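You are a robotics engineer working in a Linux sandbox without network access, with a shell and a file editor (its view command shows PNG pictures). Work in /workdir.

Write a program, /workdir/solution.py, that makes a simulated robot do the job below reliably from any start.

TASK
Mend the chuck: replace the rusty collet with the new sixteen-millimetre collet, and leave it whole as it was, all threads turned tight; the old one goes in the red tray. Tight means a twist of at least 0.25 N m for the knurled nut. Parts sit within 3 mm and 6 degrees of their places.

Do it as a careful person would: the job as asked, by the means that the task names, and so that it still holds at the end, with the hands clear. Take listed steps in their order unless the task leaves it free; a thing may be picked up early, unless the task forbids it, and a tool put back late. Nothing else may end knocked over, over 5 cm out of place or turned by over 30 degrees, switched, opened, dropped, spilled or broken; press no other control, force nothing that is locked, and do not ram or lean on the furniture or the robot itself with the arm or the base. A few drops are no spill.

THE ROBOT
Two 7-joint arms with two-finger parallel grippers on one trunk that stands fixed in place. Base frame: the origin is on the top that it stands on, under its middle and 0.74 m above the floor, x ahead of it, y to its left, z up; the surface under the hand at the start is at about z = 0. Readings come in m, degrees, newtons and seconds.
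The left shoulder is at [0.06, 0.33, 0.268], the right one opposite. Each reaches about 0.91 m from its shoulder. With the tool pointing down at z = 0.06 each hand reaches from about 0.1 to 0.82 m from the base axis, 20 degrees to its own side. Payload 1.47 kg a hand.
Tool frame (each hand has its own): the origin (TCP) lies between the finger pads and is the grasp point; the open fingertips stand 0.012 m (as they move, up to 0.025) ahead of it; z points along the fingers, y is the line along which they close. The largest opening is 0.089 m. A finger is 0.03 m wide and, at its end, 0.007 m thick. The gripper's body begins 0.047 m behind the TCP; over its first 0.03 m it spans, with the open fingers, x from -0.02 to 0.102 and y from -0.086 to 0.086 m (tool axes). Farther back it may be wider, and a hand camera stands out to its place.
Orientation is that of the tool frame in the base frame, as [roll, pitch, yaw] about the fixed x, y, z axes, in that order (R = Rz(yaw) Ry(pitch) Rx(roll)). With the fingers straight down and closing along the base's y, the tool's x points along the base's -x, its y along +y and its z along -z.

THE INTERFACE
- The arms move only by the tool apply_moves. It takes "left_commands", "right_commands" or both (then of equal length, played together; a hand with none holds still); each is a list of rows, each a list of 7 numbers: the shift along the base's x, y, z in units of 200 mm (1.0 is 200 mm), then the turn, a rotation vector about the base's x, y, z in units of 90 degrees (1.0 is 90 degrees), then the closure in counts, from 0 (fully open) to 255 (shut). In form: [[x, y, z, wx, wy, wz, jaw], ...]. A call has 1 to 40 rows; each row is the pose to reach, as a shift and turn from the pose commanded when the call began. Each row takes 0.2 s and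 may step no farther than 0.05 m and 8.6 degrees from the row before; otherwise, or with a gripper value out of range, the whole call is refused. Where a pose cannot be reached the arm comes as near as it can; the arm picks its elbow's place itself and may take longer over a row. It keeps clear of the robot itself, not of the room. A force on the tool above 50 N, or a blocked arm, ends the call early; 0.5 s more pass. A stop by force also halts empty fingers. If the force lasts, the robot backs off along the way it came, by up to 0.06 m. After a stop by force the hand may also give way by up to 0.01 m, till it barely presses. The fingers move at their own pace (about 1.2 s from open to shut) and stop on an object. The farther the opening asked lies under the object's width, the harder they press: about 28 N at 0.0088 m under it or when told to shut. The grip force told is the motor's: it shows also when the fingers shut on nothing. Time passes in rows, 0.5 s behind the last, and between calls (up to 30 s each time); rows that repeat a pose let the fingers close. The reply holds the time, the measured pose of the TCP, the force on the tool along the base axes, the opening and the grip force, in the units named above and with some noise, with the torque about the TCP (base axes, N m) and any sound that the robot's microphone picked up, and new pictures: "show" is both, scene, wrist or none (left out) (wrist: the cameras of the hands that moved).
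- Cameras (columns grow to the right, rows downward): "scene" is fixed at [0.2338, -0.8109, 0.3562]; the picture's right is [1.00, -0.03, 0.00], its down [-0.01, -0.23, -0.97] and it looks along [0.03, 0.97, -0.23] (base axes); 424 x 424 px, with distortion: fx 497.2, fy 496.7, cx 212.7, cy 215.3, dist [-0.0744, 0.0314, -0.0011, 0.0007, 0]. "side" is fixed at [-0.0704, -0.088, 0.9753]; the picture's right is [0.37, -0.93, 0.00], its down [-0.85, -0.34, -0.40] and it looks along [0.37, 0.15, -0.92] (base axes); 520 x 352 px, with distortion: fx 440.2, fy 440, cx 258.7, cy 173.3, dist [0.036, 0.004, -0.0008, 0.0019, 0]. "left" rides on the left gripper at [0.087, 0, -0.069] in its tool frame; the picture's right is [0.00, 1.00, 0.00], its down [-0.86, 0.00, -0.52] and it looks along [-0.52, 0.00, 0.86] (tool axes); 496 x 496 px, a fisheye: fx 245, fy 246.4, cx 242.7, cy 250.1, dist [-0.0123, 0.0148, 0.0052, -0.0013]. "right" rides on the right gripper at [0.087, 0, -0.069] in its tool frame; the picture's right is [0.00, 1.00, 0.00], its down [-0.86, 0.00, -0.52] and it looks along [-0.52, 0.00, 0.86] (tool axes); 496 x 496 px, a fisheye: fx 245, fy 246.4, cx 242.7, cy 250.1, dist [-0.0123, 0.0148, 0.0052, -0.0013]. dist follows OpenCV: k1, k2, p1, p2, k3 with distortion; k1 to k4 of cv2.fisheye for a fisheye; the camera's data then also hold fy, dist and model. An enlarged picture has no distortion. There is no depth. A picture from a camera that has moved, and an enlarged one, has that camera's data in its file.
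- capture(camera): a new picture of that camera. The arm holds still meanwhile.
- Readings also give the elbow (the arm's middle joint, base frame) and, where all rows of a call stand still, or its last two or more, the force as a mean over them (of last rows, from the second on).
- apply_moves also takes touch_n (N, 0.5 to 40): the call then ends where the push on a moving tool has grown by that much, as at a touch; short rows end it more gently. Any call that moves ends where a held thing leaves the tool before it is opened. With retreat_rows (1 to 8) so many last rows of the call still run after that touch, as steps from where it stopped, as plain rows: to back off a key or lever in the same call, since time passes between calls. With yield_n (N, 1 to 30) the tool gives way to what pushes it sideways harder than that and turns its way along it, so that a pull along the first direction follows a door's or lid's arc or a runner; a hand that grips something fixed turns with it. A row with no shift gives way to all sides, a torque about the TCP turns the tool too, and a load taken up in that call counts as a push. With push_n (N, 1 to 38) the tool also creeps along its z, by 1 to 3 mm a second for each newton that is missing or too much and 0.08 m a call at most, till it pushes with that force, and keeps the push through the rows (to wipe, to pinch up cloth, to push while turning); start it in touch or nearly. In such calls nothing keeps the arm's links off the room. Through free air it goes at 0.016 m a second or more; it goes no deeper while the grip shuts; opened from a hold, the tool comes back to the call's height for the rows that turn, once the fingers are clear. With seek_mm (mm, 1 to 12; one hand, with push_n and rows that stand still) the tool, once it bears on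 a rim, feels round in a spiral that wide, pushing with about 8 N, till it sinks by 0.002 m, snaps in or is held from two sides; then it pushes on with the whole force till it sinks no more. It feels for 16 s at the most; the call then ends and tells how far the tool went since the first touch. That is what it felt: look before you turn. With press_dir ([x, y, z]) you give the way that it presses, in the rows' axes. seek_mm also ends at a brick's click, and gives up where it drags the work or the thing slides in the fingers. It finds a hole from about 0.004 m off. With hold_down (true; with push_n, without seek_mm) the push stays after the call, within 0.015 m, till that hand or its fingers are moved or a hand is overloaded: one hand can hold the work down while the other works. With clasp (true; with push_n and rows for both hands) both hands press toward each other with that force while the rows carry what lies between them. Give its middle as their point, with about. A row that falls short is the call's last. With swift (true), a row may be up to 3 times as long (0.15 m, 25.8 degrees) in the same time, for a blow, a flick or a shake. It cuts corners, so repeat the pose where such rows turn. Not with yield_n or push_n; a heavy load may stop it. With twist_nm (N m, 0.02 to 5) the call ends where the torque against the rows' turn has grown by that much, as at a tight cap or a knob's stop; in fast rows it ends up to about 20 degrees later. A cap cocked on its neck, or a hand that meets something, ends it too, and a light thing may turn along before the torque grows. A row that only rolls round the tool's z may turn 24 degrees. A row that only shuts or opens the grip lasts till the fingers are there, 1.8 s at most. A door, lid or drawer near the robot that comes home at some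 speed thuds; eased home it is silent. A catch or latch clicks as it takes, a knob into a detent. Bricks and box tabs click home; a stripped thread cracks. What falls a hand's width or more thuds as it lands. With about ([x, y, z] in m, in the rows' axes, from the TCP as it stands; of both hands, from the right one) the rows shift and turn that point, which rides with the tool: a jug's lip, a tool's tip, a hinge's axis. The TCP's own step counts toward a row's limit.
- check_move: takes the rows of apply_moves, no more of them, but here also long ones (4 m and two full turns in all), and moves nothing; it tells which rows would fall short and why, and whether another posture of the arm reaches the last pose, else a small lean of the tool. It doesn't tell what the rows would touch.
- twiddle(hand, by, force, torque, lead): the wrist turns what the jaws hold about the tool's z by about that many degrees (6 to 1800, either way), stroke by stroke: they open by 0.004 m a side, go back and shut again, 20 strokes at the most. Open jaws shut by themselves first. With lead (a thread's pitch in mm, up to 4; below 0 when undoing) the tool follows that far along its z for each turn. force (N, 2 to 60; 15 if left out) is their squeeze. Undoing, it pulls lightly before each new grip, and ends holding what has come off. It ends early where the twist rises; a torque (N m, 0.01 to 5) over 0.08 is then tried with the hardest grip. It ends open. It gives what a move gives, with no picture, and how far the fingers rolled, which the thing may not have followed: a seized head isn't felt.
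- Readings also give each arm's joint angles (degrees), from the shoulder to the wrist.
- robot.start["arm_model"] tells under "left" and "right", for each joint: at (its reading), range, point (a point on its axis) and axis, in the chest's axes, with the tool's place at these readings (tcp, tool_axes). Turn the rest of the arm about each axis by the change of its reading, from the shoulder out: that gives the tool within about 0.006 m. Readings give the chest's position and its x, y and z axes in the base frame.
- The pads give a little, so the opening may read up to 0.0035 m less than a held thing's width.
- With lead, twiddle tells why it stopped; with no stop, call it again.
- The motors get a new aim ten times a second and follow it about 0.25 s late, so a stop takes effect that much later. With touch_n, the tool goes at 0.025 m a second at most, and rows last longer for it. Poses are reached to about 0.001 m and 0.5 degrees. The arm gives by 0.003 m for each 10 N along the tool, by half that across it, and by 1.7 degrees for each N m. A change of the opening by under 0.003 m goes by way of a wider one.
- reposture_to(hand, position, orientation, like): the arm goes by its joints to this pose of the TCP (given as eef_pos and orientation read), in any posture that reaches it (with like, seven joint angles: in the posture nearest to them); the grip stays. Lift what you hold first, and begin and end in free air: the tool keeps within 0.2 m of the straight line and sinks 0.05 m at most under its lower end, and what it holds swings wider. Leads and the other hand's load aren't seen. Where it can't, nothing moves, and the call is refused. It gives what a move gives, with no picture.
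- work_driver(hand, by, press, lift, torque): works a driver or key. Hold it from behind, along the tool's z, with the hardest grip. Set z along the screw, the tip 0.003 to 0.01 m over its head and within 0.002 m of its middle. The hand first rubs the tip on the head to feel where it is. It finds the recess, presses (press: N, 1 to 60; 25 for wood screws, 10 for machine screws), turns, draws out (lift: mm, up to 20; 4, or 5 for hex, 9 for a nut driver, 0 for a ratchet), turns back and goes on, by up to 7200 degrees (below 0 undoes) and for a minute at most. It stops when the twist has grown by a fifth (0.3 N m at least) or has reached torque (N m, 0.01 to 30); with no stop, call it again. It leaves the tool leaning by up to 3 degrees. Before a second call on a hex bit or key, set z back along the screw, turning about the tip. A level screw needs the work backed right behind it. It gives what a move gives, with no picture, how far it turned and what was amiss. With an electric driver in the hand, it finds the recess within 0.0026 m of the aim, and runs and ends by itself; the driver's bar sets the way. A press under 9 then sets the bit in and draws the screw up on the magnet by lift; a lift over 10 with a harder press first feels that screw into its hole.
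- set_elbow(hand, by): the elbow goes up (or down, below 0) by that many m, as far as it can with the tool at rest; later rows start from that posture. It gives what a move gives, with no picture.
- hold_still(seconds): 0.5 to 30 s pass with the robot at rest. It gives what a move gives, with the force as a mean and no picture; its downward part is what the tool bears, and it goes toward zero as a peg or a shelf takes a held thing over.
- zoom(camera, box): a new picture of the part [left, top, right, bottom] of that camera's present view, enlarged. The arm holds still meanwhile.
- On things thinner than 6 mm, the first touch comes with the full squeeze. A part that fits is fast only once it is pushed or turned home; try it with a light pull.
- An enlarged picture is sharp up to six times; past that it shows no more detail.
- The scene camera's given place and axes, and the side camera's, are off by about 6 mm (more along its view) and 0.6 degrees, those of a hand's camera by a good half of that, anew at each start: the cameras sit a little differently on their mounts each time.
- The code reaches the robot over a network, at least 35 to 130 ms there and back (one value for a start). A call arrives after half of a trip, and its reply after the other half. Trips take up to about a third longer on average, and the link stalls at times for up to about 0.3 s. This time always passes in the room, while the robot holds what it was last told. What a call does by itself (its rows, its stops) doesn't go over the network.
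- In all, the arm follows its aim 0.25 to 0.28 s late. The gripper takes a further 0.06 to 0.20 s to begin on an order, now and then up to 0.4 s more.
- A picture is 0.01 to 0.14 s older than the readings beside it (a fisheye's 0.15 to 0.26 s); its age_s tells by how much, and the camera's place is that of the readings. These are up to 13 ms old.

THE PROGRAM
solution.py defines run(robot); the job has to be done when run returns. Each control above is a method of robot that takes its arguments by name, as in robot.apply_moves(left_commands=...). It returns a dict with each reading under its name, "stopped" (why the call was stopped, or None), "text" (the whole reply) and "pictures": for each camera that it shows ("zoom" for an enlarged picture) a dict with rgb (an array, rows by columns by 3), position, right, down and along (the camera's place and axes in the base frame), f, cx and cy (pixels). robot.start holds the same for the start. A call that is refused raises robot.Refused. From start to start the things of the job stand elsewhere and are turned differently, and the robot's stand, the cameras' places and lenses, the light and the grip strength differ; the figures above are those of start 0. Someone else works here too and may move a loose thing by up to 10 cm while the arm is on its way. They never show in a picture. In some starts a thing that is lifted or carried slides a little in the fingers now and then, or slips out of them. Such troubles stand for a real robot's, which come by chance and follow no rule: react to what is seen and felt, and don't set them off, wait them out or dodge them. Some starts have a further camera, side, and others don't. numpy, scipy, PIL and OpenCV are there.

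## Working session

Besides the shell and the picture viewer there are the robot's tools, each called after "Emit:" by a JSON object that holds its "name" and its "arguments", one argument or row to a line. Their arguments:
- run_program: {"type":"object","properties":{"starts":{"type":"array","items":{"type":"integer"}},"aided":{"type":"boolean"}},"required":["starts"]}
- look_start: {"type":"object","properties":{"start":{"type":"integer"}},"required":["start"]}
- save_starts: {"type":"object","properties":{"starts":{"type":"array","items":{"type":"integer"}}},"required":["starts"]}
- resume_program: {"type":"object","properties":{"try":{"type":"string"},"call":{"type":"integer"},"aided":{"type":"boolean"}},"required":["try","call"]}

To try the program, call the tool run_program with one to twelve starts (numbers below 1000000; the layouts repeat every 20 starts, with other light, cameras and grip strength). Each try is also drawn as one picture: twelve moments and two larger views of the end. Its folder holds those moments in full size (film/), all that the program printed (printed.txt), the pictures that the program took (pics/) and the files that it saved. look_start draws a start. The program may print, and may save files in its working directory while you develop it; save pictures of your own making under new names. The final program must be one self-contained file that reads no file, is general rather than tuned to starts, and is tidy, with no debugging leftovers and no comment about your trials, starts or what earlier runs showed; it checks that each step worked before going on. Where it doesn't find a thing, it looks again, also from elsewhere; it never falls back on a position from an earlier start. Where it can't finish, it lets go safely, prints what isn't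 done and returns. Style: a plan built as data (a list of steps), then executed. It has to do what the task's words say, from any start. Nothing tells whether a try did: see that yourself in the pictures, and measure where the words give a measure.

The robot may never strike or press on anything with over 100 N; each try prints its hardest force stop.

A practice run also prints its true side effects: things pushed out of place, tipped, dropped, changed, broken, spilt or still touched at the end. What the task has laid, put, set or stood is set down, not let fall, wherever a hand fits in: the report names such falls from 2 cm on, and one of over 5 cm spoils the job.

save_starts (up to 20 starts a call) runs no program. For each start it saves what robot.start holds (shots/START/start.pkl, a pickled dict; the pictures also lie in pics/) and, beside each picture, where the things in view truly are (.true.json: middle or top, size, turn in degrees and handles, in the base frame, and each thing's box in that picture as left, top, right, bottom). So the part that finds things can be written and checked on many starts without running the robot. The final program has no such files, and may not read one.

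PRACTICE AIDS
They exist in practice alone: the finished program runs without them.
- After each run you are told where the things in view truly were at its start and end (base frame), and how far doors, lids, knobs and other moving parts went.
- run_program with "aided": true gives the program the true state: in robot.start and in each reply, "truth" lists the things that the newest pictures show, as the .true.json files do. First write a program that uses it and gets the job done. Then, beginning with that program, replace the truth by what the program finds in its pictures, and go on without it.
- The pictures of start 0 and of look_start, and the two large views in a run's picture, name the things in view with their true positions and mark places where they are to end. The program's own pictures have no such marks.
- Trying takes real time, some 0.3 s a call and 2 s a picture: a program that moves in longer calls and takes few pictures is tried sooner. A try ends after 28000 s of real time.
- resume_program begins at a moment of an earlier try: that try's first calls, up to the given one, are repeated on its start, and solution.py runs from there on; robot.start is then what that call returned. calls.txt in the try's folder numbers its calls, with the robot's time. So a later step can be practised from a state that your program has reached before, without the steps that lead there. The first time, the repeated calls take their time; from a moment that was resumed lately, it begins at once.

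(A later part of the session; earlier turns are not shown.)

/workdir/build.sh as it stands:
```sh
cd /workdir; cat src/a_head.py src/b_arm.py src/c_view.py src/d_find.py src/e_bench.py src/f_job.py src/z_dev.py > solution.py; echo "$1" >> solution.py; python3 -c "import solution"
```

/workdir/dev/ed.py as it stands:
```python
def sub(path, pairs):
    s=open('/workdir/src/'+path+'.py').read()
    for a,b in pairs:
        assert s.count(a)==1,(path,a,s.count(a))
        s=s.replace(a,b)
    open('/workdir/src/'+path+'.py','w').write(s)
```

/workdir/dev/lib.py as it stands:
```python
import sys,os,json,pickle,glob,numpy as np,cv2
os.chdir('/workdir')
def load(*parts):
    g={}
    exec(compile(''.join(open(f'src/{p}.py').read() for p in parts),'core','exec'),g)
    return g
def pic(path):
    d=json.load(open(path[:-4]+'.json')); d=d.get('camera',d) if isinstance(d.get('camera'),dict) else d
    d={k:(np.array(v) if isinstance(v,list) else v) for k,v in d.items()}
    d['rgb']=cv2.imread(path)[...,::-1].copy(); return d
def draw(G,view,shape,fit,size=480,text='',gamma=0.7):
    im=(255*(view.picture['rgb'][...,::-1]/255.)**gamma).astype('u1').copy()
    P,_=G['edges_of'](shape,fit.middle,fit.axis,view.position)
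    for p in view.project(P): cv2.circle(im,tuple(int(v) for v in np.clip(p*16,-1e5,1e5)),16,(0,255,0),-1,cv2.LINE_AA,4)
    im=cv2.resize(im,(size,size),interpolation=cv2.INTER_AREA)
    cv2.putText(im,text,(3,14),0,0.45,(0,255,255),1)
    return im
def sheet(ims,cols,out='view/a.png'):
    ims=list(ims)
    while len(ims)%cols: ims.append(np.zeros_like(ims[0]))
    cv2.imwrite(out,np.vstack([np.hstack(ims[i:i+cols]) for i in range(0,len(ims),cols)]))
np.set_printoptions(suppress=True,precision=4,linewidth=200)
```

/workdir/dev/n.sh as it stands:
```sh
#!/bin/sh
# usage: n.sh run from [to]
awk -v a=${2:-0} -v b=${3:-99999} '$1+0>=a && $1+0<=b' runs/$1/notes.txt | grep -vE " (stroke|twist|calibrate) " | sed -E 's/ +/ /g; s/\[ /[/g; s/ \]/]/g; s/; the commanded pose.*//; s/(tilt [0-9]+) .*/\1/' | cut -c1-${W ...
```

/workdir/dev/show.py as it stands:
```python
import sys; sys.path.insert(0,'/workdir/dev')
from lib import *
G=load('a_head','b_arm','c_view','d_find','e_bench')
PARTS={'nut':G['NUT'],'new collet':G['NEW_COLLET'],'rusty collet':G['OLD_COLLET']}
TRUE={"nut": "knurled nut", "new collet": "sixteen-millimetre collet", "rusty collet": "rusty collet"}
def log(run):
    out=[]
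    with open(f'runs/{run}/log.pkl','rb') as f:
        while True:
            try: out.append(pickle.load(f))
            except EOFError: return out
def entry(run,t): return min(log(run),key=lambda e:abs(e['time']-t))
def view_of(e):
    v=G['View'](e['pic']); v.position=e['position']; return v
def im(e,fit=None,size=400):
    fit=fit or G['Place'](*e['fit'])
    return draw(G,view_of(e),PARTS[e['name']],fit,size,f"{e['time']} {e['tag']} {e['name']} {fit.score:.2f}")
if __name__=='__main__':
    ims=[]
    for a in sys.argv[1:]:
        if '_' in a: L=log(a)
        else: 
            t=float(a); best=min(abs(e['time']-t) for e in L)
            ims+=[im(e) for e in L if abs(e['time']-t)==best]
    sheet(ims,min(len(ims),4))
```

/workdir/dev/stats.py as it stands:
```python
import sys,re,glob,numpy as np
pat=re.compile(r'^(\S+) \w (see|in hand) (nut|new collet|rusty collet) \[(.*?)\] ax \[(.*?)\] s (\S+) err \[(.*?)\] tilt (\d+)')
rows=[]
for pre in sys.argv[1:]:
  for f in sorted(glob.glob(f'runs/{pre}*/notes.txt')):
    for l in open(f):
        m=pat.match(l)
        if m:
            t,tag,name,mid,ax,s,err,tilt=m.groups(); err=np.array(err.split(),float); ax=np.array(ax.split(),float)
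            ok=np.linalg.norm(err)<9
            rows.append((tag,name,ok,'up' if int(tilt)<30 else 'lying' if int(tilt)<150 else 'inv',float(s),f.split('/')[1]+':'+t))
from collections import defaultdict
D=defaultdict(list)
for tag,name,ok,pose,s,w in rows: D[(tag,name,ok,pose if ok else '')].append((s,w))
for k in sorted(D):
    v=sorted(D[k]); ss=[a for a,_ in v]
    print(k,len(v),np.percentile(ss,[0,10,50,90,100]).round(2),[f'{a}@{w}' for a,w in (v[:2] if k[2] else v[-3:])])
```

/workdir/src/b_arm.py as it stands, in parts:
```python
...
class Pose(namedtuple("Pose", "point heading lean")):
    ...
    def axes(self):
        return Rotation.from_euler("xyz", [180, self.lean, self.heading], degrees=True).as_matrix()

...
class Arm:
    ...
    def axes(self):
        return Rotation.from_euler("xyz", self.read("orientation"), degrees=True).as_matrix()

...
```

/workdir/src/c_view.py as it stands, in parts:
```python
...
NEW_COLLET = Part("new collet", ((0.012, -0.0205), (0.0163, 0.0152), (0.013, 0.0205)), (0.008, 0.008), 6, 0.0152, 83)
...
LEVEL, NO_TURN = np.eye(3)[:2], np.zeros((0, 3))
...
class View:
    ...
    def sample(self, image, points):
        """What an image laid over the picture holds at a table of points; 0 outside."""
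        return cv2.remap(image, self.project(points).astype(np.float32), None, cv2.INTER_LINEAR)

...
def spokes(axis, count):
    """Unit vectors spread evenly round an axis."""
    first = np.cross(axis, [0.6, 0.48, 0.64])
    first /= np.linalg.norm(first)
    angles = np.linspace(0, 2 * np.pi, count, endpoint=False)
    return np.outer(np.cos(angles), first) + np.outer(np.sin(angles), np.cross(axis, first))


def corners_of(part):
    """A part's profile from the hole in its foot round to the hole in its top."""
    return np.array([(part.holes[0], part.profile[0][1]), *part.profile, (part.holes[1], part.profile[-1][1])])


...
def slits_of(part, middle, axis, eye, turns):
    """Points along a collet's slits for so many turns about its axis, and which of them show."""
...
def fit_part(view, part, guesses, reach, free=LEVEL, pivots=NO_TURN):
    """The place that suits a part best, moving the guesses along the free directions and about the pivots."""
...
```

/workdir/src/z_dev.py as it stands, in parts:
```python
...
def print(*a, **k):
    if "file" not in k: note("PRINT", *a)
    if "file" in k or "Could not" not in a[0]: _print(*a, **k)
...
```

View /workdir/view/a.png

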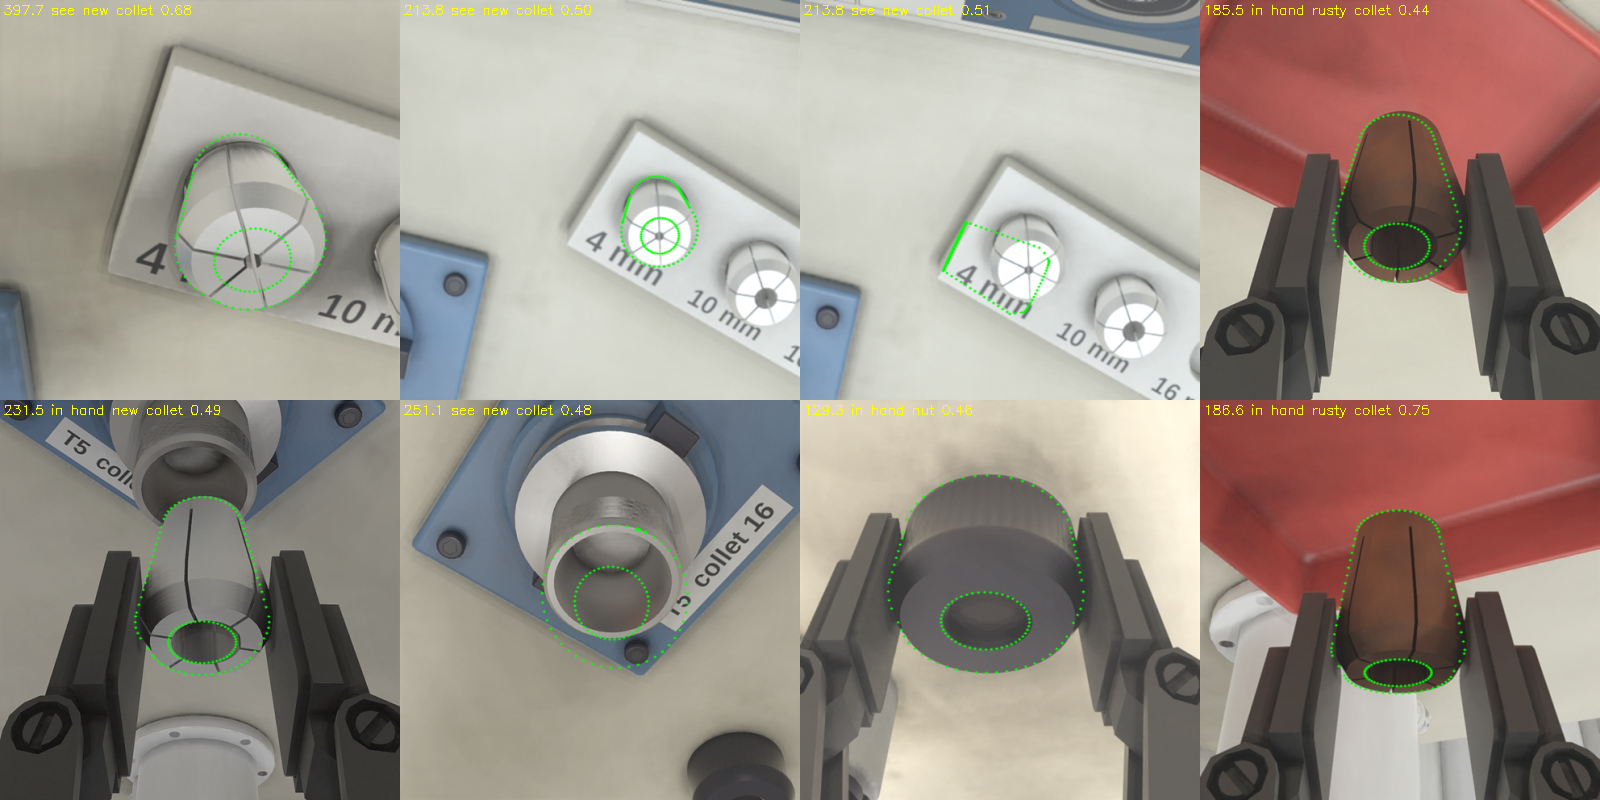

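```bash
cd /workdir && python3 - <<'E'
import sys; sys.path.insert(0,'dev')
from ed import sub
sub('c_view',[
('''    corners, points, shown = corners_of(part), [], []
''','''    corners, points, shown = corners_of(part)[1:], [], []
'''),
('((0.25, 0.75), (0.3, 0.5, 0.7, 0.9), (0.25, 0.75), (0.25, 0.75))','((0.3, 0.5, 0.7, 0.9), (0.25, 0.75), (0.25, 0.75))'),
('> 0.2 * np.hypot(dr, dh))','> 0.1 * np.hypot(dr, dh))'),
])
E
cat > dev/t8.py <<'E'
from show import *
E=[]
for run in ('024_start6','027_start7','027_start8','027_start10','027_start11'):
    for e in log(run):
        t=e['truth'].get(TRUE[e['name']])
        if e['name']!='nut' and t and np.linalg.norm(e['fit'][0]-t['centre'])<0.007 and np.linalg.norm(e['position']-e['fit'][0])<0.22 and (e['tag']=='in hand' or e['fit'][0][2]<0.03):
            E.append(e); print(run,e['time'],e['tag'],t['centre'],t.get('size'))
Place=G['Place']
Ms=[G['Matcher'](view_of(e),e['fit'][0],0.0002) for e in E]
def part(p): return G['NEW_COLLET']._replace(profile=((p[0],-0.0205),(p[1],p[2]),(p[3],p[4])),holes=(p[5],p[5]))
def z0(e):
    z=e['truth'][TRUE[e['name']]]['centre'][2]
    return z if e['tag']=='in hand' else z-0.0005
def score(p,starts,upd=False):
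    tot=[]
    for i,(e,M) in enumerate(zip(E,Ms)):
        f=starts[i]
        for step in ((0.0004,0.0004,0.00015) if upd else (0.00012,)):
            f=G['best_places'](M,part(p),[f],G['lattice'](G['LEVEL'],step,3))[0]
        tot.append(f.score)
        if upd: starts[i]=f
    return np.array(tot)
p=np.array([0.012,0.0163,0.0152,0.013,0.0205,0.008])
starts=[Place(np.r_[e['truth'][TRUE[e['name']]]['centre'][:2],z0(e)],G['UP']) for e in E]
print(score(p,starts,True).round(2))
for it in range(4):
    best=score(p,starts,True).mean()
    for k in range(6):
        for d in (-0.0004,0.0004,-0.00015,0.00015):
            q=p.copy(); q[k]+=d; s=score(q,starts).mean()
            if s>best: best,p=s,q
    print(p*1e3,best)
print(score(p,starts,True).round(2))
E
cd dev && python3 t8.py
```

```text
024_start6 172.7 in hand [0.198, 0.217, 0.067] [0.032, 0.032, 0.041]
024_start6 214.7 see [0.161, -0.137, 0.021] [0.032, 0.032, 0.041]
024_start6 231.5 in hand [0.305, -0.114, 0.112] [0.032, 0.032, 0.041]
027_start8 185.5 in hand [0.379, 0.391, 0.062] [0.032, 0.032, 0.041]
027_start10 184.9 in hand [0.23, 0.403, 0.064] [0.032, 0.032, 0.041]
027_start10 229.5 see [0.39, -0.062, 0.021] [0.032, 0.032, 0.041]
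027_start11 186.6 in hand [0.172, 0.231, 0.065] [0.032, 0.032, 0.041]
[0.93 0.96 0.78 1.04 0.99 0.99 0.98]
[12.   16.55 14.65 12.85 20.35  8.  ] 0.9814333769876314
[12.   16.55 14.25 13.   20.35  8.  ] 0.9871157858551209
[11.85 16.7  13.85 13.   20.35  8.  ] 0.9958586941190423
[11.7  16.7  13.85 13.   20.35  8.  ] 0.9958429510567
[0.99 0.96 0.88 1.07 1.05 1.04 0.96]
```

```bash
cd /workdir && python3 - <<'E'
import sys; sys.path.insert(0,'dev')
from ed import sub
sub('c_view',[
('''        if part.slits:
            points, shown = slits_of(part, middle, axis, self.view.position, self.turns)
            found = self.view.sample(self.slits, points[shown] + shifts[:, None])
            by_turn = found @ (np.nonzero(shown)[1][:, None] == np.arange(self.turns)) / np.maximum(shown.sum(0), 1)
            scores = scores + 0.5 * (by_turn.max(1) - np.median(by_turn, axis=1))
        return scores
''','''        if not part.slits:
            return scores
        points, shown = slits_of(part, middle, axis, self.view.position, self.turns)
        if not shown.any():
            return scores
        found = self.view.sample(self.slits, points[shown] + shifts[:, None])
        by_turn = found @ (np.nonzero(shown)[1][:, None] == np.arange(self.turns)) / np.maximum(shown.sum(0), 1)
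        return scores + 0.5 * (by_turn.max(1) - np.median(by_turn, axis=1))
'''),
('''    points, shown = slits_of(NEW_COLLET, fit.middle, fit.axis, view.position, 4)
    high = shown & (points[..., 2] >= np.median(points[shown][:, 2]))
    red, green, _ = np.median(view.sample(view.tone, points[high][None])[0], axis=0) - white
''','''    core = fit.middle + 0.012 * spokes(fit.axis, 24) + np.linspace(-0.018, 0.018, 5)[:, None, None] * fit.axis
    upper = core[core[..., 2] > fit.middle[2] + 0.005]
    red, green, _ = np.median(view.sample(view.tone, upper[None])[0], axis=0) - white
'''),
('''def fit_freely(view, part, guess, tilt=True):
    """A fit near a guess whose distance from the camera, and if asked its tilt, are measured too."""
    pivots = spokes(guess.axis, 4)[:2] if tilt else NO_TURN
''','''def fit_freely(view, part, guess, pivots=None):
    """A fit near a guess with its distance from the camera and its tilt (about the pivots) measured too."""
    pivots = spokes(guess.axis, 4)[:2] if pivots is None else pivots
'''),
])
sub('f_job',[
('''        fit = fit_part(view, part, guesses, 0.012, axes.T[::2], axes.T[1:2])
''','''        fit = fit_freely(view, part, fit_part(view, part, guesses, 0.012, axes.T[::2], axes.T[1:2]), axes.T[1:2])
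'''),
('tilt=False)','NO_TURN)')])
E
cat > dev/t9.py <<'E'
from show import *
from scipy.spatial.transform import Rotation
Place=G['Place']
for run in ('024_start6','024_start7','027_start7','027_start8','027_start10','027_start11'):
    for e in log(run):
        t=e['truth'].get(TRUE[e['name']])
        if e['tag']=='in hand':
            part=PARTS[e['name']]; view=view_of(e); middle,axis=e['extra']; axes=e['axes']; waist=middle+part.waist*axis
            swung = Rotation.from_rotvec(np.outer(range(-90, 91, 6), axes[:, 1]), degrees=True).apply(axis)
            guesses = [Place(waist - part.waist * axis, axis) for axis in swung]
            f0=G['fit_part'](view, part, guesses, 0.012, axes.T[::2], axes.T[1:2]); f=G['fit_freely'](view,part,f0,axes.T[1:2])
            er=lambda m:np.round(axes.T@(m-t['centre'])*1e3,1)
            print(run,e['time'],e['name'],'plan',er(middle),'old',er(f0.middle),round(f0.score,2),'new',er(f.middle),round(f.score,2),np.round(f.axis,2), G['is_rusty'](view,f,e['white']))
E
cd dev && python3 t9.py
```

```text
024_start6 135.7 nut plan [ 0.7  0.3 -0. ] old [ 0.8  0.3 -1. ] 0.45 new [ 0.1  1.  -0.4] 0.65 [0.01 0.02 1.  ] False
024_start6 172.7 rusty collet plan [-4.1  0.3  3.8] old [0.4 0.3 0.7] 0.91 new [0.4 0.5 0.7] 0.94 [-0. -0.  1.] True
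024_start6 231.5 new collet plan [ 1.2 -0.   0.4] old [ 0.9 -0.  -1. ] 0.48 new [-0.2  0.7  0.4] 0.85 [0.02 0.01 1.  ] False
024_start6 278.5 nut plan [-0.5 -0.6 -0. ] old [ 0.2 -0.6 -0.8] 0.49 new [ 0.1  0.1 -0.9] 0.63 [0.01 0.01 1.  ] False
024_start7 140.7 nut plan [-0.4  0.6 -0.7] old [-0.5  0.6 -0.5] 0.5 new [ 0.4  1.1 -1.2] 0.65 [-0. -0.  1.] False
027_start7 140.9 nut plan [-0.3  0.   0.2] old [ 0.2  0.  -0.7] 0.56 new [ 0.5  0.4 -0.9] 0.67 [0.01 0.02 1.  ] False
027_start8 135.1 nut plan [ 0.9  0.2 -0.4] old [ 0.6  0.2 -1.3] 0.46 new [ 0.1  0.8 -0.8] 0.62 [-0.02 -0.    1.  ] False
027_start8 185.5 rusty collet plan [ 2.7  0.1 -1.3] old [-2.8  0.1  4. ] 0.43 new [ 1.5  1.6 -0.2] 1.04 [ 0. -0.  1.] True
027_start10 129.3 nut plan [ 0.4 -0.4 -0.3] old [-0.3 -0.4 -0.3] 0.46 new [ 0.2  0.2 -0.8] 0.65 [0. 0. 1.] False
027_start10 184.9 rusty collet plan [ 1.1 -0.6 -0. ] old [ 0.3 -0.6  0.6] 0.94 new [ 0.4 -0.9  0.6] 1.0 [-0.  0.  1.] True
027_start11 139.9 nut plan [-1.  -0.4  0.3] old [ 1.6 -0.4  0.2] 0.51 new [ 1.8 -0.9 -0. ] 0.63 [-0.01  0.02  1.  ] False
027_start11 186.6 rusty collet plan [ 0.8 -0.2 -0.5] old [-0.8 -0.2  0.4] 0.74 new [-0.3  0.4 -0.2] 1.0 [ 0. -0.  1.] True
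```

```bash
cd /workdir && sh build.sh
```

```text
(no output)
```

Emit:
{"name": "run_program", "arguments": {
  "starts": [7,8,10,11],
  "aided": true
}}

```text
start 7: the program ran to its end; ended at 475 s after 222 calls; force stops 0; side effects: none; picture: runs/028_start7/film.png
truly, at the start (base frame, m): sixteen-millimetre collet middle [0.26, -0.06, 0.021], turned 82.0 degrees; knurled nut middle [0.255, -0.16, 0.083], turned -90.0 degrees; rusty collet middle [0.255, -0.16, 0.072], turned -90.0 degrees; red tray top [0.222, 0.242, 0.004], turned -54.0 degrees; collet leaflet middle [0.518, -0.013, 0.133], turned -95.0 degrees; ten-millimetre collet middle [0.282, -0.352, 0.029], turned -86.0 degrees; four-millimetre collet middle [0.294, -0.299, 0.029], turned -103.0 degrees; collet block middle [0.278, -0.351, 0.01], turned -103.0 degrees
truly, at the end (base frame, m): sixteen-millimetre collet middle [0.256, -0.16, 0.072], turned 65.0 degrees; knurled nut middle [0.255, -0.16, 0.082], turned 50.0 degrees; rusty collet middle [0.223, 0.248, 0.025], turned -136.0 degrees; red tray top [0.222, 0.242, 0.004], turned -54.0 degrees; four-millimetre collet middle [0.294, -0.299, 0.029], turned -103.0 degrees; collet leaflet middle [0.518, -0.013, 0.133], turned -95.0 degrees; ten-millimetre collet middle [0.282, -0.352, 0.029], turned -86.0 degrees; scrap tray middle [0.222, 0.242, 0.016], turned -54.0 degrees; collet block middle [0.278, -0.351, 0.01], turned -103.0 degrees
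The chuck is mended.

start 8: the program ran to its end; ended at 6250 s after 793 calls; force stops 0; side effects: none; picture: runs/028_start8/film.png
truly, at the start (base frame, m): sixteen-millimetre collet middle [0.05, -0.209, 0.021], turned 44.0 degrees; knurled nut middle [0.209, 0.06, 0.083], turned -135.0 degrees; rusty collet middle [0.209, 0.06, 0.072], turned -135.0 degrees; red tray top [0.378, 0.389, 0.004], turned -130.0 degrees; collet leaflet middle [0.522, 0.037, 0.133], turned -125.0 degrees; scrap tray middle [0.378, 0.389, 0.016], turned -130.0 degrees; four-millimetre collet middle [0.192, -0.065, 0.029], turned -110.0 degrees
truly, at the end (base frame, m): sixteen-millimetre collet middle [-0.109, 0.026, 0.021], turned -10.0 degrees; knurled nut middle [0.279, -0.18, 0.014], turned -67.0 degrees; rusty collet middle [0.381, 0.394, 0.025], turned -79.0 degrees; red tray top [0.378, 0.389, 0.004], turned -130.0 degrees; four-millimetre collet middle [0.192, -0.065, 0.029], turned -110.0 degrees; ten-millimetre collet middle [0.173, -0.116, 0.029], turned -93.0 degrees; scrap tray middle [0.378, 0.389, 0.016], turned -130.0 degrees; collet block middle [0.17, -0.114, 0.01], turned -110.0 degrees; collet leaflet middle [0.522, 0.037, 0.133], turned -125.0 degrees
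Not done: seat the new collet in the chuck; put the nut on its thread; turn the nut tight; take the hands clear.

start 10: the program ran to its end; ended at 400 s after 182 calls; force stops 0; side effects: none; picture: runs/028_start10/film.png
truly, at the start (base frame, m): sixteen-millimetre collet middle [0.39, -0.062, 0.021], turned -61.0 degrees; knurled nut middle [0.305, -0.01, 0.083], turned -90.0 degrees; rusty collet middle [0.305, -0.01, 0.072], turned -90.0 degrees; red tray top [0.226, 0.406, 0.004], turned -125.0 degrees; four-millimetre collet middle [0.332, -0.136, 0.029], turned -104.0 degrees; collet leaflet middle [0.547, 0.087, 0.133], turned -89.0 degrees; ten-millimetre collet middle [0.319, -0.189, 0.029], turned -87.0 degrees; collet block middle [0.315, -0.188, 0.01], turned -104.0 degrees; scrap tray middle [0.226, 0.406, 0.016], turned -125.0 degrees
truly, at the end (base frame, m): sixteen-millimetre collet middle [0.305, -0.01, 0.072], turned -37.0 degrees; knurled nut middle [0.305, -0.01, 0.082], turned 52.0 degrees; rusty collet middle [0.232, 0.405, 0.025], turned -43.0 degrees; red tray top [0.226, 0.406, 0.004], turned -125.0 degrees; collet leaflet middle [0.547, 0.087, 0.133], turned -89.0 degrees; ten-millimetre collet middle [0.319, -0.189, 0.029], turned -87.0 degrees; four-millimetre collet middle [0.332, -0.136, 0.029], turned -104.0 degrees; collet block middle [0.315, -0.188, 0.01], turned -104.0 degrees
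The chuck is mended.

start 11: the program ran to its end; ended at 6124 s after 775 calls; force stops 0; side effects: none; picture: runs/028_start11/film.png
truly, at the start (base frame, m): sixteen-millimetre collet middle [0.173, -0.483, 0.021], turned -90.0 degrees; knurled nut middle [0.205, -0.16, 0.083], turned -90.0 degrees; rusty collet middle [0.205, -0.16, 0.072], turned -90.0 degrees; red tray top [0.175, 0.23, 0.004], turned -93.0 degrees; collet leaflet middle [0.471, -0.189, 0.133], turned -85.0 degrees; four-millimetre collet middle [0.301, -0.29, 0.029], turned -106.0 degrees
truly, at the end (base frame, m): sixteen-millimetre collet middle [0.205, -0.16, 0.072], turned 70.0 degrees; knurled nut middle [0.239, 0.003, 0.014], turned 45.0 degrees; rusty collet middle [0.17, 0.231, 0.025], turned -43.0 degrees; red tray top [0.175, 0.23, 0.004], turned -93.0 degrees; four-millimetre collet middle [0.301, -0.29, 0.029], turned -106.0 degrees; ten-millimetre collet middle [0.286, -0.342, 0.029], turned -89.0 degrees; collet block middle [0.282, -0.341, 0.01], turned -106.0 degrees; collet leaflet middle [0.471, -0.189, 0.133], turned -85.0 degrees; scrap tray middle [0.175, 0.23, 0.016], turned -93.0 degrees
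Not done: seat the new collet in the chuck; put the nut on its thread; turn the nut tight; take the hands clear.
```

```bash
cd /workdir; dev/n.sh 028_start8 200 420 | head -40; echo; dev/n.sh 028_start11 200 480 | head -40
```

```text
205.8 l lower [-0.0003 -0.0007 -0.0006] 0.1 [0.8 -0.1 -0.6]
211.1 l step put the rusty collet in the red tray
213.7 l see rusty collet [0.3214 0.1799 0.0205] ax [0. 0. 1.] s 1.04 err [2.4 -0.1 -0.5] tilt 0
213.7 l move left [0.3214 0.1799 0.051] h-30 l0 [0.3817 0.3928 0.0245] ax [0. 0. 1.] s 1.00 True
223.9 l see rusty collet [0.3206 0.1794 0.0205] ax [0. 0. 1.] s 0.98 err [1.6 -0.6 -0.5] tilt 0
232.8 l gap 0.031 25.1 [0.9 0.2 -0.8]
238.9 l in hand rusty collet [0.3805 0.3932 0.0633] ax [0.02 -0. 1.] s 1.00 err [0.5 -1.8 -0.7] tilt 0
238.9 l tray Placed(point=array([0.3817, 0.3928, 0.]), yaw=50.710609436035156) Placed(point=array([0.3737, 0.3879, 0.]), yaw=50.44034194946289)
246.4 l lower [0.0004 0.0002 -0.0002] -1.0 [0. 0.2 0.7]
252.3 l see rusty collet [0.3823 0.3949 0.0205] ax [0. 0. 1.] s 1.02 err [1.3 0.9 -4.5] tilt 0
252.3 l step seat the new collet in the chuck
268.6 r see new collet [0.0486 -0.207 0.0205] ax [0. 0. 1.] s 0.67 err [-1.4 2. -0.5] tilt 0
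268.6 r see new collet [0.0486 -0.207 0.0205] ax [0. 0. 1.] s 0.66 err [-1.4 2. -0.5] tilt 0
268.6 r see new collet [0.143 -0.1582 0.0144] ax [0.93 -0.34 0.12] s 0.57 err [93. 50.8 -6.6] tilt 0
268.6 r see new collet [0.2813 -0.172 0.0144] ax [0.91 0.39 0.12] s 0.41 err [231.3 37. -6.6] tilt 0
268.6 r see new collet [-0.0947 -0.404 0.0144] ax [-0.62 -0.77 0.12] s 0.12 err [-144.7 -195. -6.6] tilt 0
268.6 r see new collet [0.18 -0.0519 0.0144] ax [0.93 -0.34 0.12] s 0.60 err [130. 157.1 -6.6] tilt 0
268.6 r see new collet [0.255 0.0771 0.0144] ax [0.85 0.51 0.12] s 0.39 err [205. 286.1 -6.6] tilt 0
268.6 r see new collet [0.255 0.0767 0.0144] ax [0.85 0.51 0.12] s 0.40 err [205. 285.7 -6.6] tilt 0
268.6 r see new collet [0.2132 0.1285 0.0144] ax [-0.74 0.66 0.12] s 0.35 err [163.2 337.5 -6.6] tilt 0
268.6 r see new collet [0.1576 0.0915 0.0205] ax [0. 0. -1.] s 0.39 err [107.6 300.5 -0.5] tilt 0
268.6 r see new collet [0.1629 0.0815 0.0144] ax [0.91 -0.39 0.12] s 0.51 err [112.9 290.5 -6.6] tilt 0
268.6 r see new collet [0.1617 0.0439 0.0144] ax [0.93 0.34 0.12] s 0.44 err [111.7 252.9 -6.6] tilt 0
268.6 r see new collet [0.2008 0.0058 0.0144] ax [-0.77 -0.62 0.12] s 0.42 err [150.8 214.8 -6.6] tilt 0
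268.6 r see new collet [0.1993 0.0089 0.0244] ax [-0.77 -0.62 0.12] s 0.41 err [149.3 217.9 3.4] tilt 0
268.6 r see new collet [0.2342 0.0231 0.0144] ax [0.31 -0.94 0.12] s 0.37 err [184.2 232.1 -6.6] tilt 0
411.9 r see new collet [0.0515 -0.2071 0.0205] ax [0. 0. 1.] s 0.74 err [1.5 1.9 -0.5] tilt 0
411.9 r move right [0.0449 -0.2013 0.0544] h139 l35 [0.2091 0.0599 0.0715] ax [0. 0. 1.] s 1.00 True

202.7 l lower [0.0008 0.0009 0.0015] 0.9 [-0.4 -0.2 -2.1]
209.8 l see rusty collet [0.2067 -0.1613 0.0715] ax [0. 0. 1.] s 0.86 err [1.7 -1.3 -0.5] tilt 0
209.8 l step put the rusty collet in the red tray
214.6 l see rusty collet [0.2067 -0.1613 0.0715] ax [0. 0. 1.] s 0.87 err [1.7 -1.3 -0.5] tilt 0
214.6 l move left [0.2083 -0.1665 0.1049] h-73 l21 [0.1707 0.2308 0.0245] ax [0. 0. 1.] s 1.00 True
223.1 l see rusty collet [0.2067 -0.1613 0.0715] ax [0. 0. 1.] s 0.86 err [1.7 -1.3 -0.5] tilt 0
233.3 l gap 0.0308 27.6 [0. -0.3 -0.1]
244.0 l in hand rusty collet [0.1687 0.2309 0.064] ax [-0. 0. 1.] s 1.00 err [0.7 -1.1 -0.] tilt 0
244.0 l tray Placed(point=array([0.1707, 0.2308, 0.]), yaw=87.51045989990234) Placed(point=array([0.1695, 0.2335, 0.]), yaw=87.87891387939453)
251.6 l lower [0.0004 -0.0007 0.0003] 20.8 [0.4 0.5 -0.1]
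257.2 l see rusty collet [0.1738 0.2302 0.0205] ax [0. 0. 1.] s 0.98 err [3.8 -0.8 -4.5] tilt 0
257.2 l step seat the new collet in the chuck
272.9 r see new collet [0.1695 -0.4848 0.0205] ax [0. 0. 1.] s 0.76 err [-3.5 -1.8 -0.5] tilt 0
272.9 r move right [0.175 -0.4842 0.0539] h5 l21 [0.2054 -0.1598 0.0715] ax [0. 0. 1.] s 1.00 True
286.1 r see new collet [0.1524 -0.5004 0.0144] ax [0.24 -0.96 0.12] s 0.22 err [3.4 44.6 -6.6] tilt 0
286.1 r PRINT Could not seat the new collet in the chuck: the new collet is no longer where it was.
291.1 r step seat the new collet in the chuck
295.6 r see new collet [0.1409 -0.5124 0.0144] ax [0.39 -0.91 0.12] s 0.20 err [-8.1 32.6 -6.6] tilt 0
295.6 r see new collet [0.1454 -0.5469 0.0205] ax [0. 0. 1.] s 0.67 err [-3.6 -1.9 -0.5] tilt 0
295.6 r see new collet [0.2517 -0.3753 0.0144] ax [-0.17 -0.98 0.12] s 0.39 err [102.7 169.7 -6.6] tilt 0
295.6 r see new collet [0.2993 -0.2849 0.0144] ax [0.31 0.94 0.12] s 0.45 err [150.3 260.1 -6.6] tilt 0
295.6 r see new collet [0.2799 -0.3428 0.0205] ax [0. 0. 1.] s 0.47 err [130.9 202.2 -0.5] tilt 0
295.6 r see new collet [0.2796 -0.348 0.0002] ax [-0.9 0.3 0.31] s 0.58 err [130.6 197. -20.8] tilt 0
295.6 r see new collet [0.2426 -0.1855 0.0144] ax [0.27 0.95 0.12] s 0.20 err [93.6 359.5 -6.6] tilt 0
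295.6 r see new collet [0.235 -0.1226 0.0144] ax [-0.74 -0.66 0.12] s 0.37 err [86. 422.4 -6.6] tilt 0
295.6 r see new collet [0.235 -0.1134 0.0144] ax [-0.99 -0.12 0.12] s 0.33 err [86. 431.6 -6.6] tilt 0
295.6 r see new collet [0.1672 -0.1334 0.0244] ax [0.32 0.94 0.12] s 0.35 err [18.2 411.6 3.4] tilt 0
295.6 r see new collet [0.1542 -0.1274 0.0144] ax [0.47 0.88 0.12] s 0.36 err [5.2 417.6 -6.6] tilt 0
295.6 r see new collet [0.1624 -0.2048 0.0144] ax [-0.05 0.99 0.12] s 0.34 err [13.4 340.2 -6.6] tilt 0
295.6 r see new collet [0.1658 -0.2072 0.0244] ax [0.07 0.99 0.12] s 0.36 err [16.8 337.8 3.4] tilt 0
295.6 r see new collet [0.2419 -0.2095 0.0144] ax [0.02 0.99 0.12] s 0.40 err [92.9 335.5 -6.6] tilt 0
295.6 r see new collet [0.2439 -0.2085 0.0144] ax [0.05 0.99 0.12] s 0.43 err [94.9 336.5 -6.6] tilt 0
438.0 r see new collet [0.1382 -0.5136 0.0144] ax [0.39 -0.91 0.12] s 0.22 err [-10.8 31.4 -6.6] tilt 0
438.0 r see new collet [0.1456 -0.5465 0.0205] ax [0. 0. 1.] s 0.67 err [-3.4 -1.5 -0.5] tilt 0
438.0 r see new collet [0.2528 -0.3751 0.0144] ax [-0.17 -0.98 0.12] s 0.41 err [103.8 169.9 -6.6] tilt 0
438.0 r see new collet [0.3026 -0.2858 0.0201] ax [0.29 0.96 0.04] s 0.60 err [153.6 259.2 -0.9] tilt 0
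438.0 r see new collet [0.2803 -0.3425 0.0205] ax [0. 0. 1.] s 0.46 err [131.3 202.5 -0.5] tilt 0
438.0 r see new collet [0.2781 -0.3483 -0.0035] ax [-0.9 0.29 0.31] s 0.59 err [129.1 196.7 -24.5] tilt 0
438.0 r see new collet [0.2468 -0.1879 0.0244] ax [0.26 0.96 0.12] s 0.20 err [97.8 357.1 3.4] tilt 0
438.0 r see new collet [0.2355 -0.1216 0.0144] ax [-0.69 -0.71 0.12] s 0.34 err [86.5 423.4 -6.6] tilt 0
```

```bash
cd /workdir && dev/n.sh 028_start7 170 330 | grep -v " step" | head -30; python3 dev/stats.py 028
```

```text
170.5 r see rusty collet [0.2553 -0.1601 0.0715] ax [0. 0. 1.] s 0.89 err [0.3 -0.1 -0.5] tilt 0
180.4 r gap 0.031 28.3 [-1. 0. -0.2]
184.1 r STOP stopped in row 1 (right hand): the held thing left the tool
184.1 r PRINT Could not put the rusty collet in the red tray: the right arm was stopped: stopped in row 1 (right hand): the held thing left the tool
188.3 r see rusty collet [0.2553 -0.1601 0.0715] ax [0. 0. 1.] s 0.86 err [0.3 -0.1 -0.5] tilt 0
188.3 r move right [0.2553 -0.1601 0.102] h41 l0 [0.2218 0.247 0.0245] ax [0. 0. 1.] s 1.00 True
198.8 r see rusty collet [0.2553 -0.1601 0.0715] ax [0. 0. 1.] s 0.87 err [0.3 -0.1 -0.5] tilt 0
210.3 r gap 0.0314 28.0 [-0.8 1.1 2.1]
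213.9 r STOP stopped in row 1 (right hand): the held thing left the tool
213.9 r PRINT Could not put the rusty collet in the red tray: the right arm was stopped: stopped in row 1 (right hand): the held thing left the tool
219.1 r see rusty collet [0.2553 -0.1601 0.0715] ax [0. 0. 1.] s 0.91 err [0.3 -0.1 -0.5] tilt 0
219.1 r move right [0.2553 -0.1601 0.102] h41 l0 [0.2218 0.247 0.0245] ax [0. 0. 1.] s 1.00 True
229.1 r see rusty collet [0.2553 -0.1601 0.0715] ax [0. 0. 1.] s 0.89 err [0.3 -0.1 -0.5] tilt 0
239.9 r gap 0.0312 28.0 [0.5 0.2 1.5]
248.9 r in hand rusty collet [0.2222 0.247 0.0639] ax [0.02 -0. 1.] s 0.93 err [0.2 0. -0.1] tilt 0
248.9 r tray Placed(point=array([0.2218, 0.247 , 0.]), yaw=125.21758651733398) Placed(point=array([0.2318, 0.2439, 0.]), yaw=125.90972900390625)
256.4 r lower [0.001 0.0004 0.0004] -0.9 [-0.2 1.5 0.]
267.7 l see rusty collet [0.2232 0.2508 0.0205] ax [0. 0. 1.] s 0.94 err [0.2 2.8 -4.5] tilt 0
283.2 l see new collet [0.2637 -0.0601 0.0205] ax [0. 0. 1.] s 0.87 err [3.7 -0.1 -0.5] tilt 0
283.2 l move left [0.2637 -0.0601 0.051] h-47 l0 [0.2569 -0.1605 0.0715] ax [0. 0. 1.] s 1.00 True
298.8 l see new collet [0.2623 -0.0609 0.0205] ax [0. 0. 1.] s 0.88 err [2.3 -0.9 -0.5] tilt 0
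308.0 l gap 0.0313 28.3 [0.3 -0.8 -0.5]
312.9 l in hand new collet [0.2576 -0.1576 0.1101] ax [0. -0. 1.] s 0.93 err [0.6 0.4 -0.9] tilt 0
320.1 l lower [-0.0001 0.0006 -0.0003] -0.1 [-0.3 -0.9 -0.1]
325.0 l see new collet [0.2569 -0.1605 0.0715] ax [0. 0. 1.] s 0.89 err [0.9 -0.5 -0.5] tilt 0
('in hand', 'new collet', np.True_, 'up') 4 [0.67 0.73 0.87 0.92 0.93] ['0.67@028_start8:451.2', '0.86@028_start11:6103.6']
('in hand', 'nut', np.True_, 'up') 6 [0.59 0.6  0.62 0.67 0.68] ['0.59@028_start7:363.0', '0.61@028_start11:196.8']
('in hand', 'rusty collet', np.True_, 'up') 5 [0.93 0.96 1.   1.03 1.05] ['0.93@028_start7:248.9', '1.0@028_start11:244.0']
('see', 'new collet', np.False_, '') 1079 [0.   0.2  0.41 0.52 0.62] ['0.62@028_start11:5674.2', '0.62@028_start8:1178.3', '0.62@028_start8:5364.0']
('see', 'new collet', np.True_, 'up') 42 [0.29 0.63 0.67 0.89 0.99] ['0.29@028_start11:5327.2', '0.62@028_start11:2439.3']
('see', 'nut', np.True_, 'up') 12 [0.56 0.62 0.7  0.73 0.74] ['0.56@028_start7:347.9', '0.61@028_start10:283.2']
('see', 'rusty collet', np.True_, 'up') 22 [0.83 0.86 0.87 0.98 1.04] ['0.83@028_start10:148.5', '0.84@028_start10:154.6']
```

```bash
cd /workdir && dev/n.sh 028_start8 411 640 | grep -v "see new collet.* s 0.[0-5]" | head -30; echo; dev/n.sh 028_start11 5300 | grep -v "see new collet.* s 0.[0-5]" | tail -22; du -sh runs; df -h . | tail -1
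```

```text
411.9 r see new collet [0.0515 -0.2071 0.0205] ax [0. 0. 1.] s 0.74 err [1.5 1.9 -0.5] tilt 0
411.9 r move right [0.0449 -0.2013 0.0544] h139 l35 [0.2091 0.0599 0.0715] ax [0. 0. 1.] s 1.00 True
428.0 r see new collet [0.0497 -0.2095 0.0205] ax [0. 0. 1.] s 0.72 err [-0.3 -0.5 -0.5] tilt 0
438.5 r gap 0.0319 25.2 [-0.4 0.8 0.7]
451.2 r in hand new collet [0.2095 0.0566 0.1104] ax [-0.06 -0.17 0.98] s 0.67 err [1.5 -1.4 -1.6] tilt 0
451.2 r PRINT Could not seat the new collet in the chuck: the new collet cannot be set down as it is held.
461.4 r TEXT ["right hand out of reach, approached as far as the arm can: row 18 (row 18: the arm would meet the robot's body; short by 0.011 m and 2.
461.4 r PRINT Could not set the part aside: apply_moves was refused: row 1 steps farther than a row can; nothing moved.
469.1 r TEXT ["right hand out of reach, approached as far as the arm can: row 28 (row 28: the arm would meet the robot's body; short by 0.004 m and 0.
470.1 r TEXT ["right hand out of reach, approached as far as the arm can: row 1 (row 1: the arm would meet the robot's body; short by 0.004 m and 0.0 
470.9 r TEXT ["right hand out of reach, approached as far as the arm can: row 1 (row 1: the arm would meet the robot's body; short by 0.004 m and 0.0 
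472.1 r TEXT ['heard: thud']
473.5 r step seat the new collet in the chuck
480.1 r STOP stopped in row 21 (right hand): the arm was blocked (upper arm on something outside)
480.1 r TEXT ['the right upper arm leant on something, up to 59 N', 'hardest press of base, trunk or arm so far: 52 N', 'stops so far: 1']
480.1 r PRINT Could not seat the new collet in the chuck: the right arm was stopped: stopped in row 21 (right hand): the arm was blocked (upper arm on
480.1 r step seat the new collet in the chuck
483.6 r TEXT ['hardest press of base, trunk or arm so far: 52 N', 'stops so far: 1']
486.7 l TEXT ['hardest press of base, trunk or arm so far: 52 N', 'stops so far: 1']
613.2 l TEXT ['hardest press of base, trunk or arm so far: 52 N', 'stops so far: 1']

5327.2 r see new collet [0.147 -0.5533 0.0205] ax [0. 0. 1.] s 0.64 err [-2. -8.3 -0.5] tilt 0
5674.2 l see new collet [0.2503 -0.0966 0.0307] ax [-0.94 0.04 0.33] s 0.62 err [101.3 448.4 9.7] tilt 0
5674.2 l see new collet [0.2504 -0.0963 0.0307] ax [-0.95 0.04 0.32] s 0.61 err [101.4 448.7 9.7] tilt 0
5861.0 l PRINT Could not seat the new collet in the chuck: the new collet is nowhere to be seen.
5861.0 l step seat the new collet in the chuck
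6059.9 r see new collet [0.1459 -0.5466 0.0205] ax [0. 0. 1.] s 0.68 err [-3.1 -1.6 -0.5] tilt 0
6059.9 r move right [0.1452 -0.5483 0.0518] h-113 l7 [0.2054 -0.1598 0.0715] ax [0. 0. 1.] s 1.00 True
6083.7 r see new collet [0.1505 -0.545 0.0205] ax [0. 0. 1.] s 0.94 err [1.5 -0. -0.5] tilt 0
6093.4 r gap 0.0315 27.9 [0.4 -0.7 -1.3]
6103.6 r in hand new collet [0.2048 -0.1601 0.1105] ax [0. 0. 1.] s 0.86 err [-1.2 -1.1 -0.5] tilt 0
6111.5 r lower [-0.001 -0.0007 0.] 7.6001 [-3. -0.9 -1.5]
6123.5 l see new collet [0.2067 -0.1613 0.0715] ax [0. 0. 1.] s 0.90 err [1.7 -1.3 -0.5] tilt 0
6123.5 l PRINT Could not seat the new collet in the chuck: it does not look right.
6123.5 l PRINT Not done: seat the new collet in the chuck; put the nut on its thread; turn the nut tight; take the hands clear.
2.1G	runs
/dev/vda        252G  3.5G   78G   5% /
```

```bash
cd /workdir && cat dev/t5.py; ls -la runs/014* runs/015* | grep -E "runs|pkl"; cat dev/exp_head.py | head -70
```

```text
from show import *
import time
from multiprocessing import Pool
NAMES={"nut": "knurled nut", "new collet": "sixteen-millimetre collet", "rusty collet": "rusty collet"}
Place=G['Place']
def job(a):
    run,e=a
    if e['name'] not in NAMES: return
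    t=e['truth'].get(NAMES[e['name']]); v=view_of(e); part=G[P[e['name']]]
    if not t or np.linalg.norm(e['fit'][0]-t['centre'])>0.012 or t['tilt']>2: return
    c=np.array(t['centre']); c[2]={0.021:0.0205,0.014:0.0135,0.072:0.0715,0.025:0.0245}.get(c[2],c[2])
    out=[]
    for S in ((0,1,2,3,4),(0,1,4),(0,4)):
        G['SHARP_RINGS']=S
        f=G['fit_part'](v,part,[Place(c)],0.008); g=G['fit_freely'](v,part,f,False)
        out.append([f.score,g.score,*((g.middle-c)*1e3)])
    return (e['tag'],e['name']),out
if __name__=='__main__':
    J=[(r,e) for r in sorted(glob.glob('runs/01[45]_*')) for e in pickle.load(open(r+'/log.pkl','rb'))]
    t=time.time(); R=[r for r in Pool(os.cpu_count()).map(job,J) if r]; print(len(R),time.time()-t,os.cpu_count())
    for k in sorted({r[0] for r in R}):
        A=np.array([r[1] for r in R if r[0]==k])
        print(k,len(A),' | '.join(f"s {A[:,i,0].min():.2f} {A[:,i,0].mean():.2f} fs {A[:,i,1].min():.2f} dz {A[:,i,4].mean():.1f}±{A[:,i,4].std():.1f}" for i in range(3)))
runs/014_start1:
-rw-r--r--  1 agent agent 14798365 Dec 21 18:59 log.pkl
runs/015_start0:
-rw-r--r--  1 agent agent 25154968 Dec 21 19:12 log.pkl
runs/015_start10:
-rw-r--r--  1 agent agent 33298017 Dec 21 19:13 log.pkl
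runs/015_start2:
-rw-r--r--  1 agent agent 15538426 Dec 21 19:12 log.pkl
runs/015_start3:
-rw-r--r--  1 agent agent 12579641 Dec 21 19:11 log.pkl
runs/015_start4:
-rw-r--r--  1 agent agent 12579518 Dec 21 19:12 log.pkl
runs/015_start5:
-rw-r--r--  1 agent agent 12580698 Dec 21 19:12 log.pkl
runs/015_start6:
-rw-r--r--  1 agent agent 17016396 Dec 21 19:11 log.pkl
runs/015_start7:
-rw-r--r--  1 agent agent 29592211 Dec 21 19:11 log.pkl
runs/015_start8:
-rw-r--r--  1 agent agent 3700313 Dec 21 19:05 log.pkl
runs/015_start9:
-rw-r--r--  1 agent agent 14801291 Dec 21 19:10 log.pkl

import pickle
np.set_printoptions(suppress=True, precision=4, linewidth=200)
def link_of(robot):
    link = Link(robot)
    print(sorted(robot.start.keys())) if 'arm_model' not in robot.start else None
    return link
def truth(link, name):
    return next(((t['centre'], t['tilt']) for t in link.reply.get('truth') or [] if t['name'] == name), None)
```

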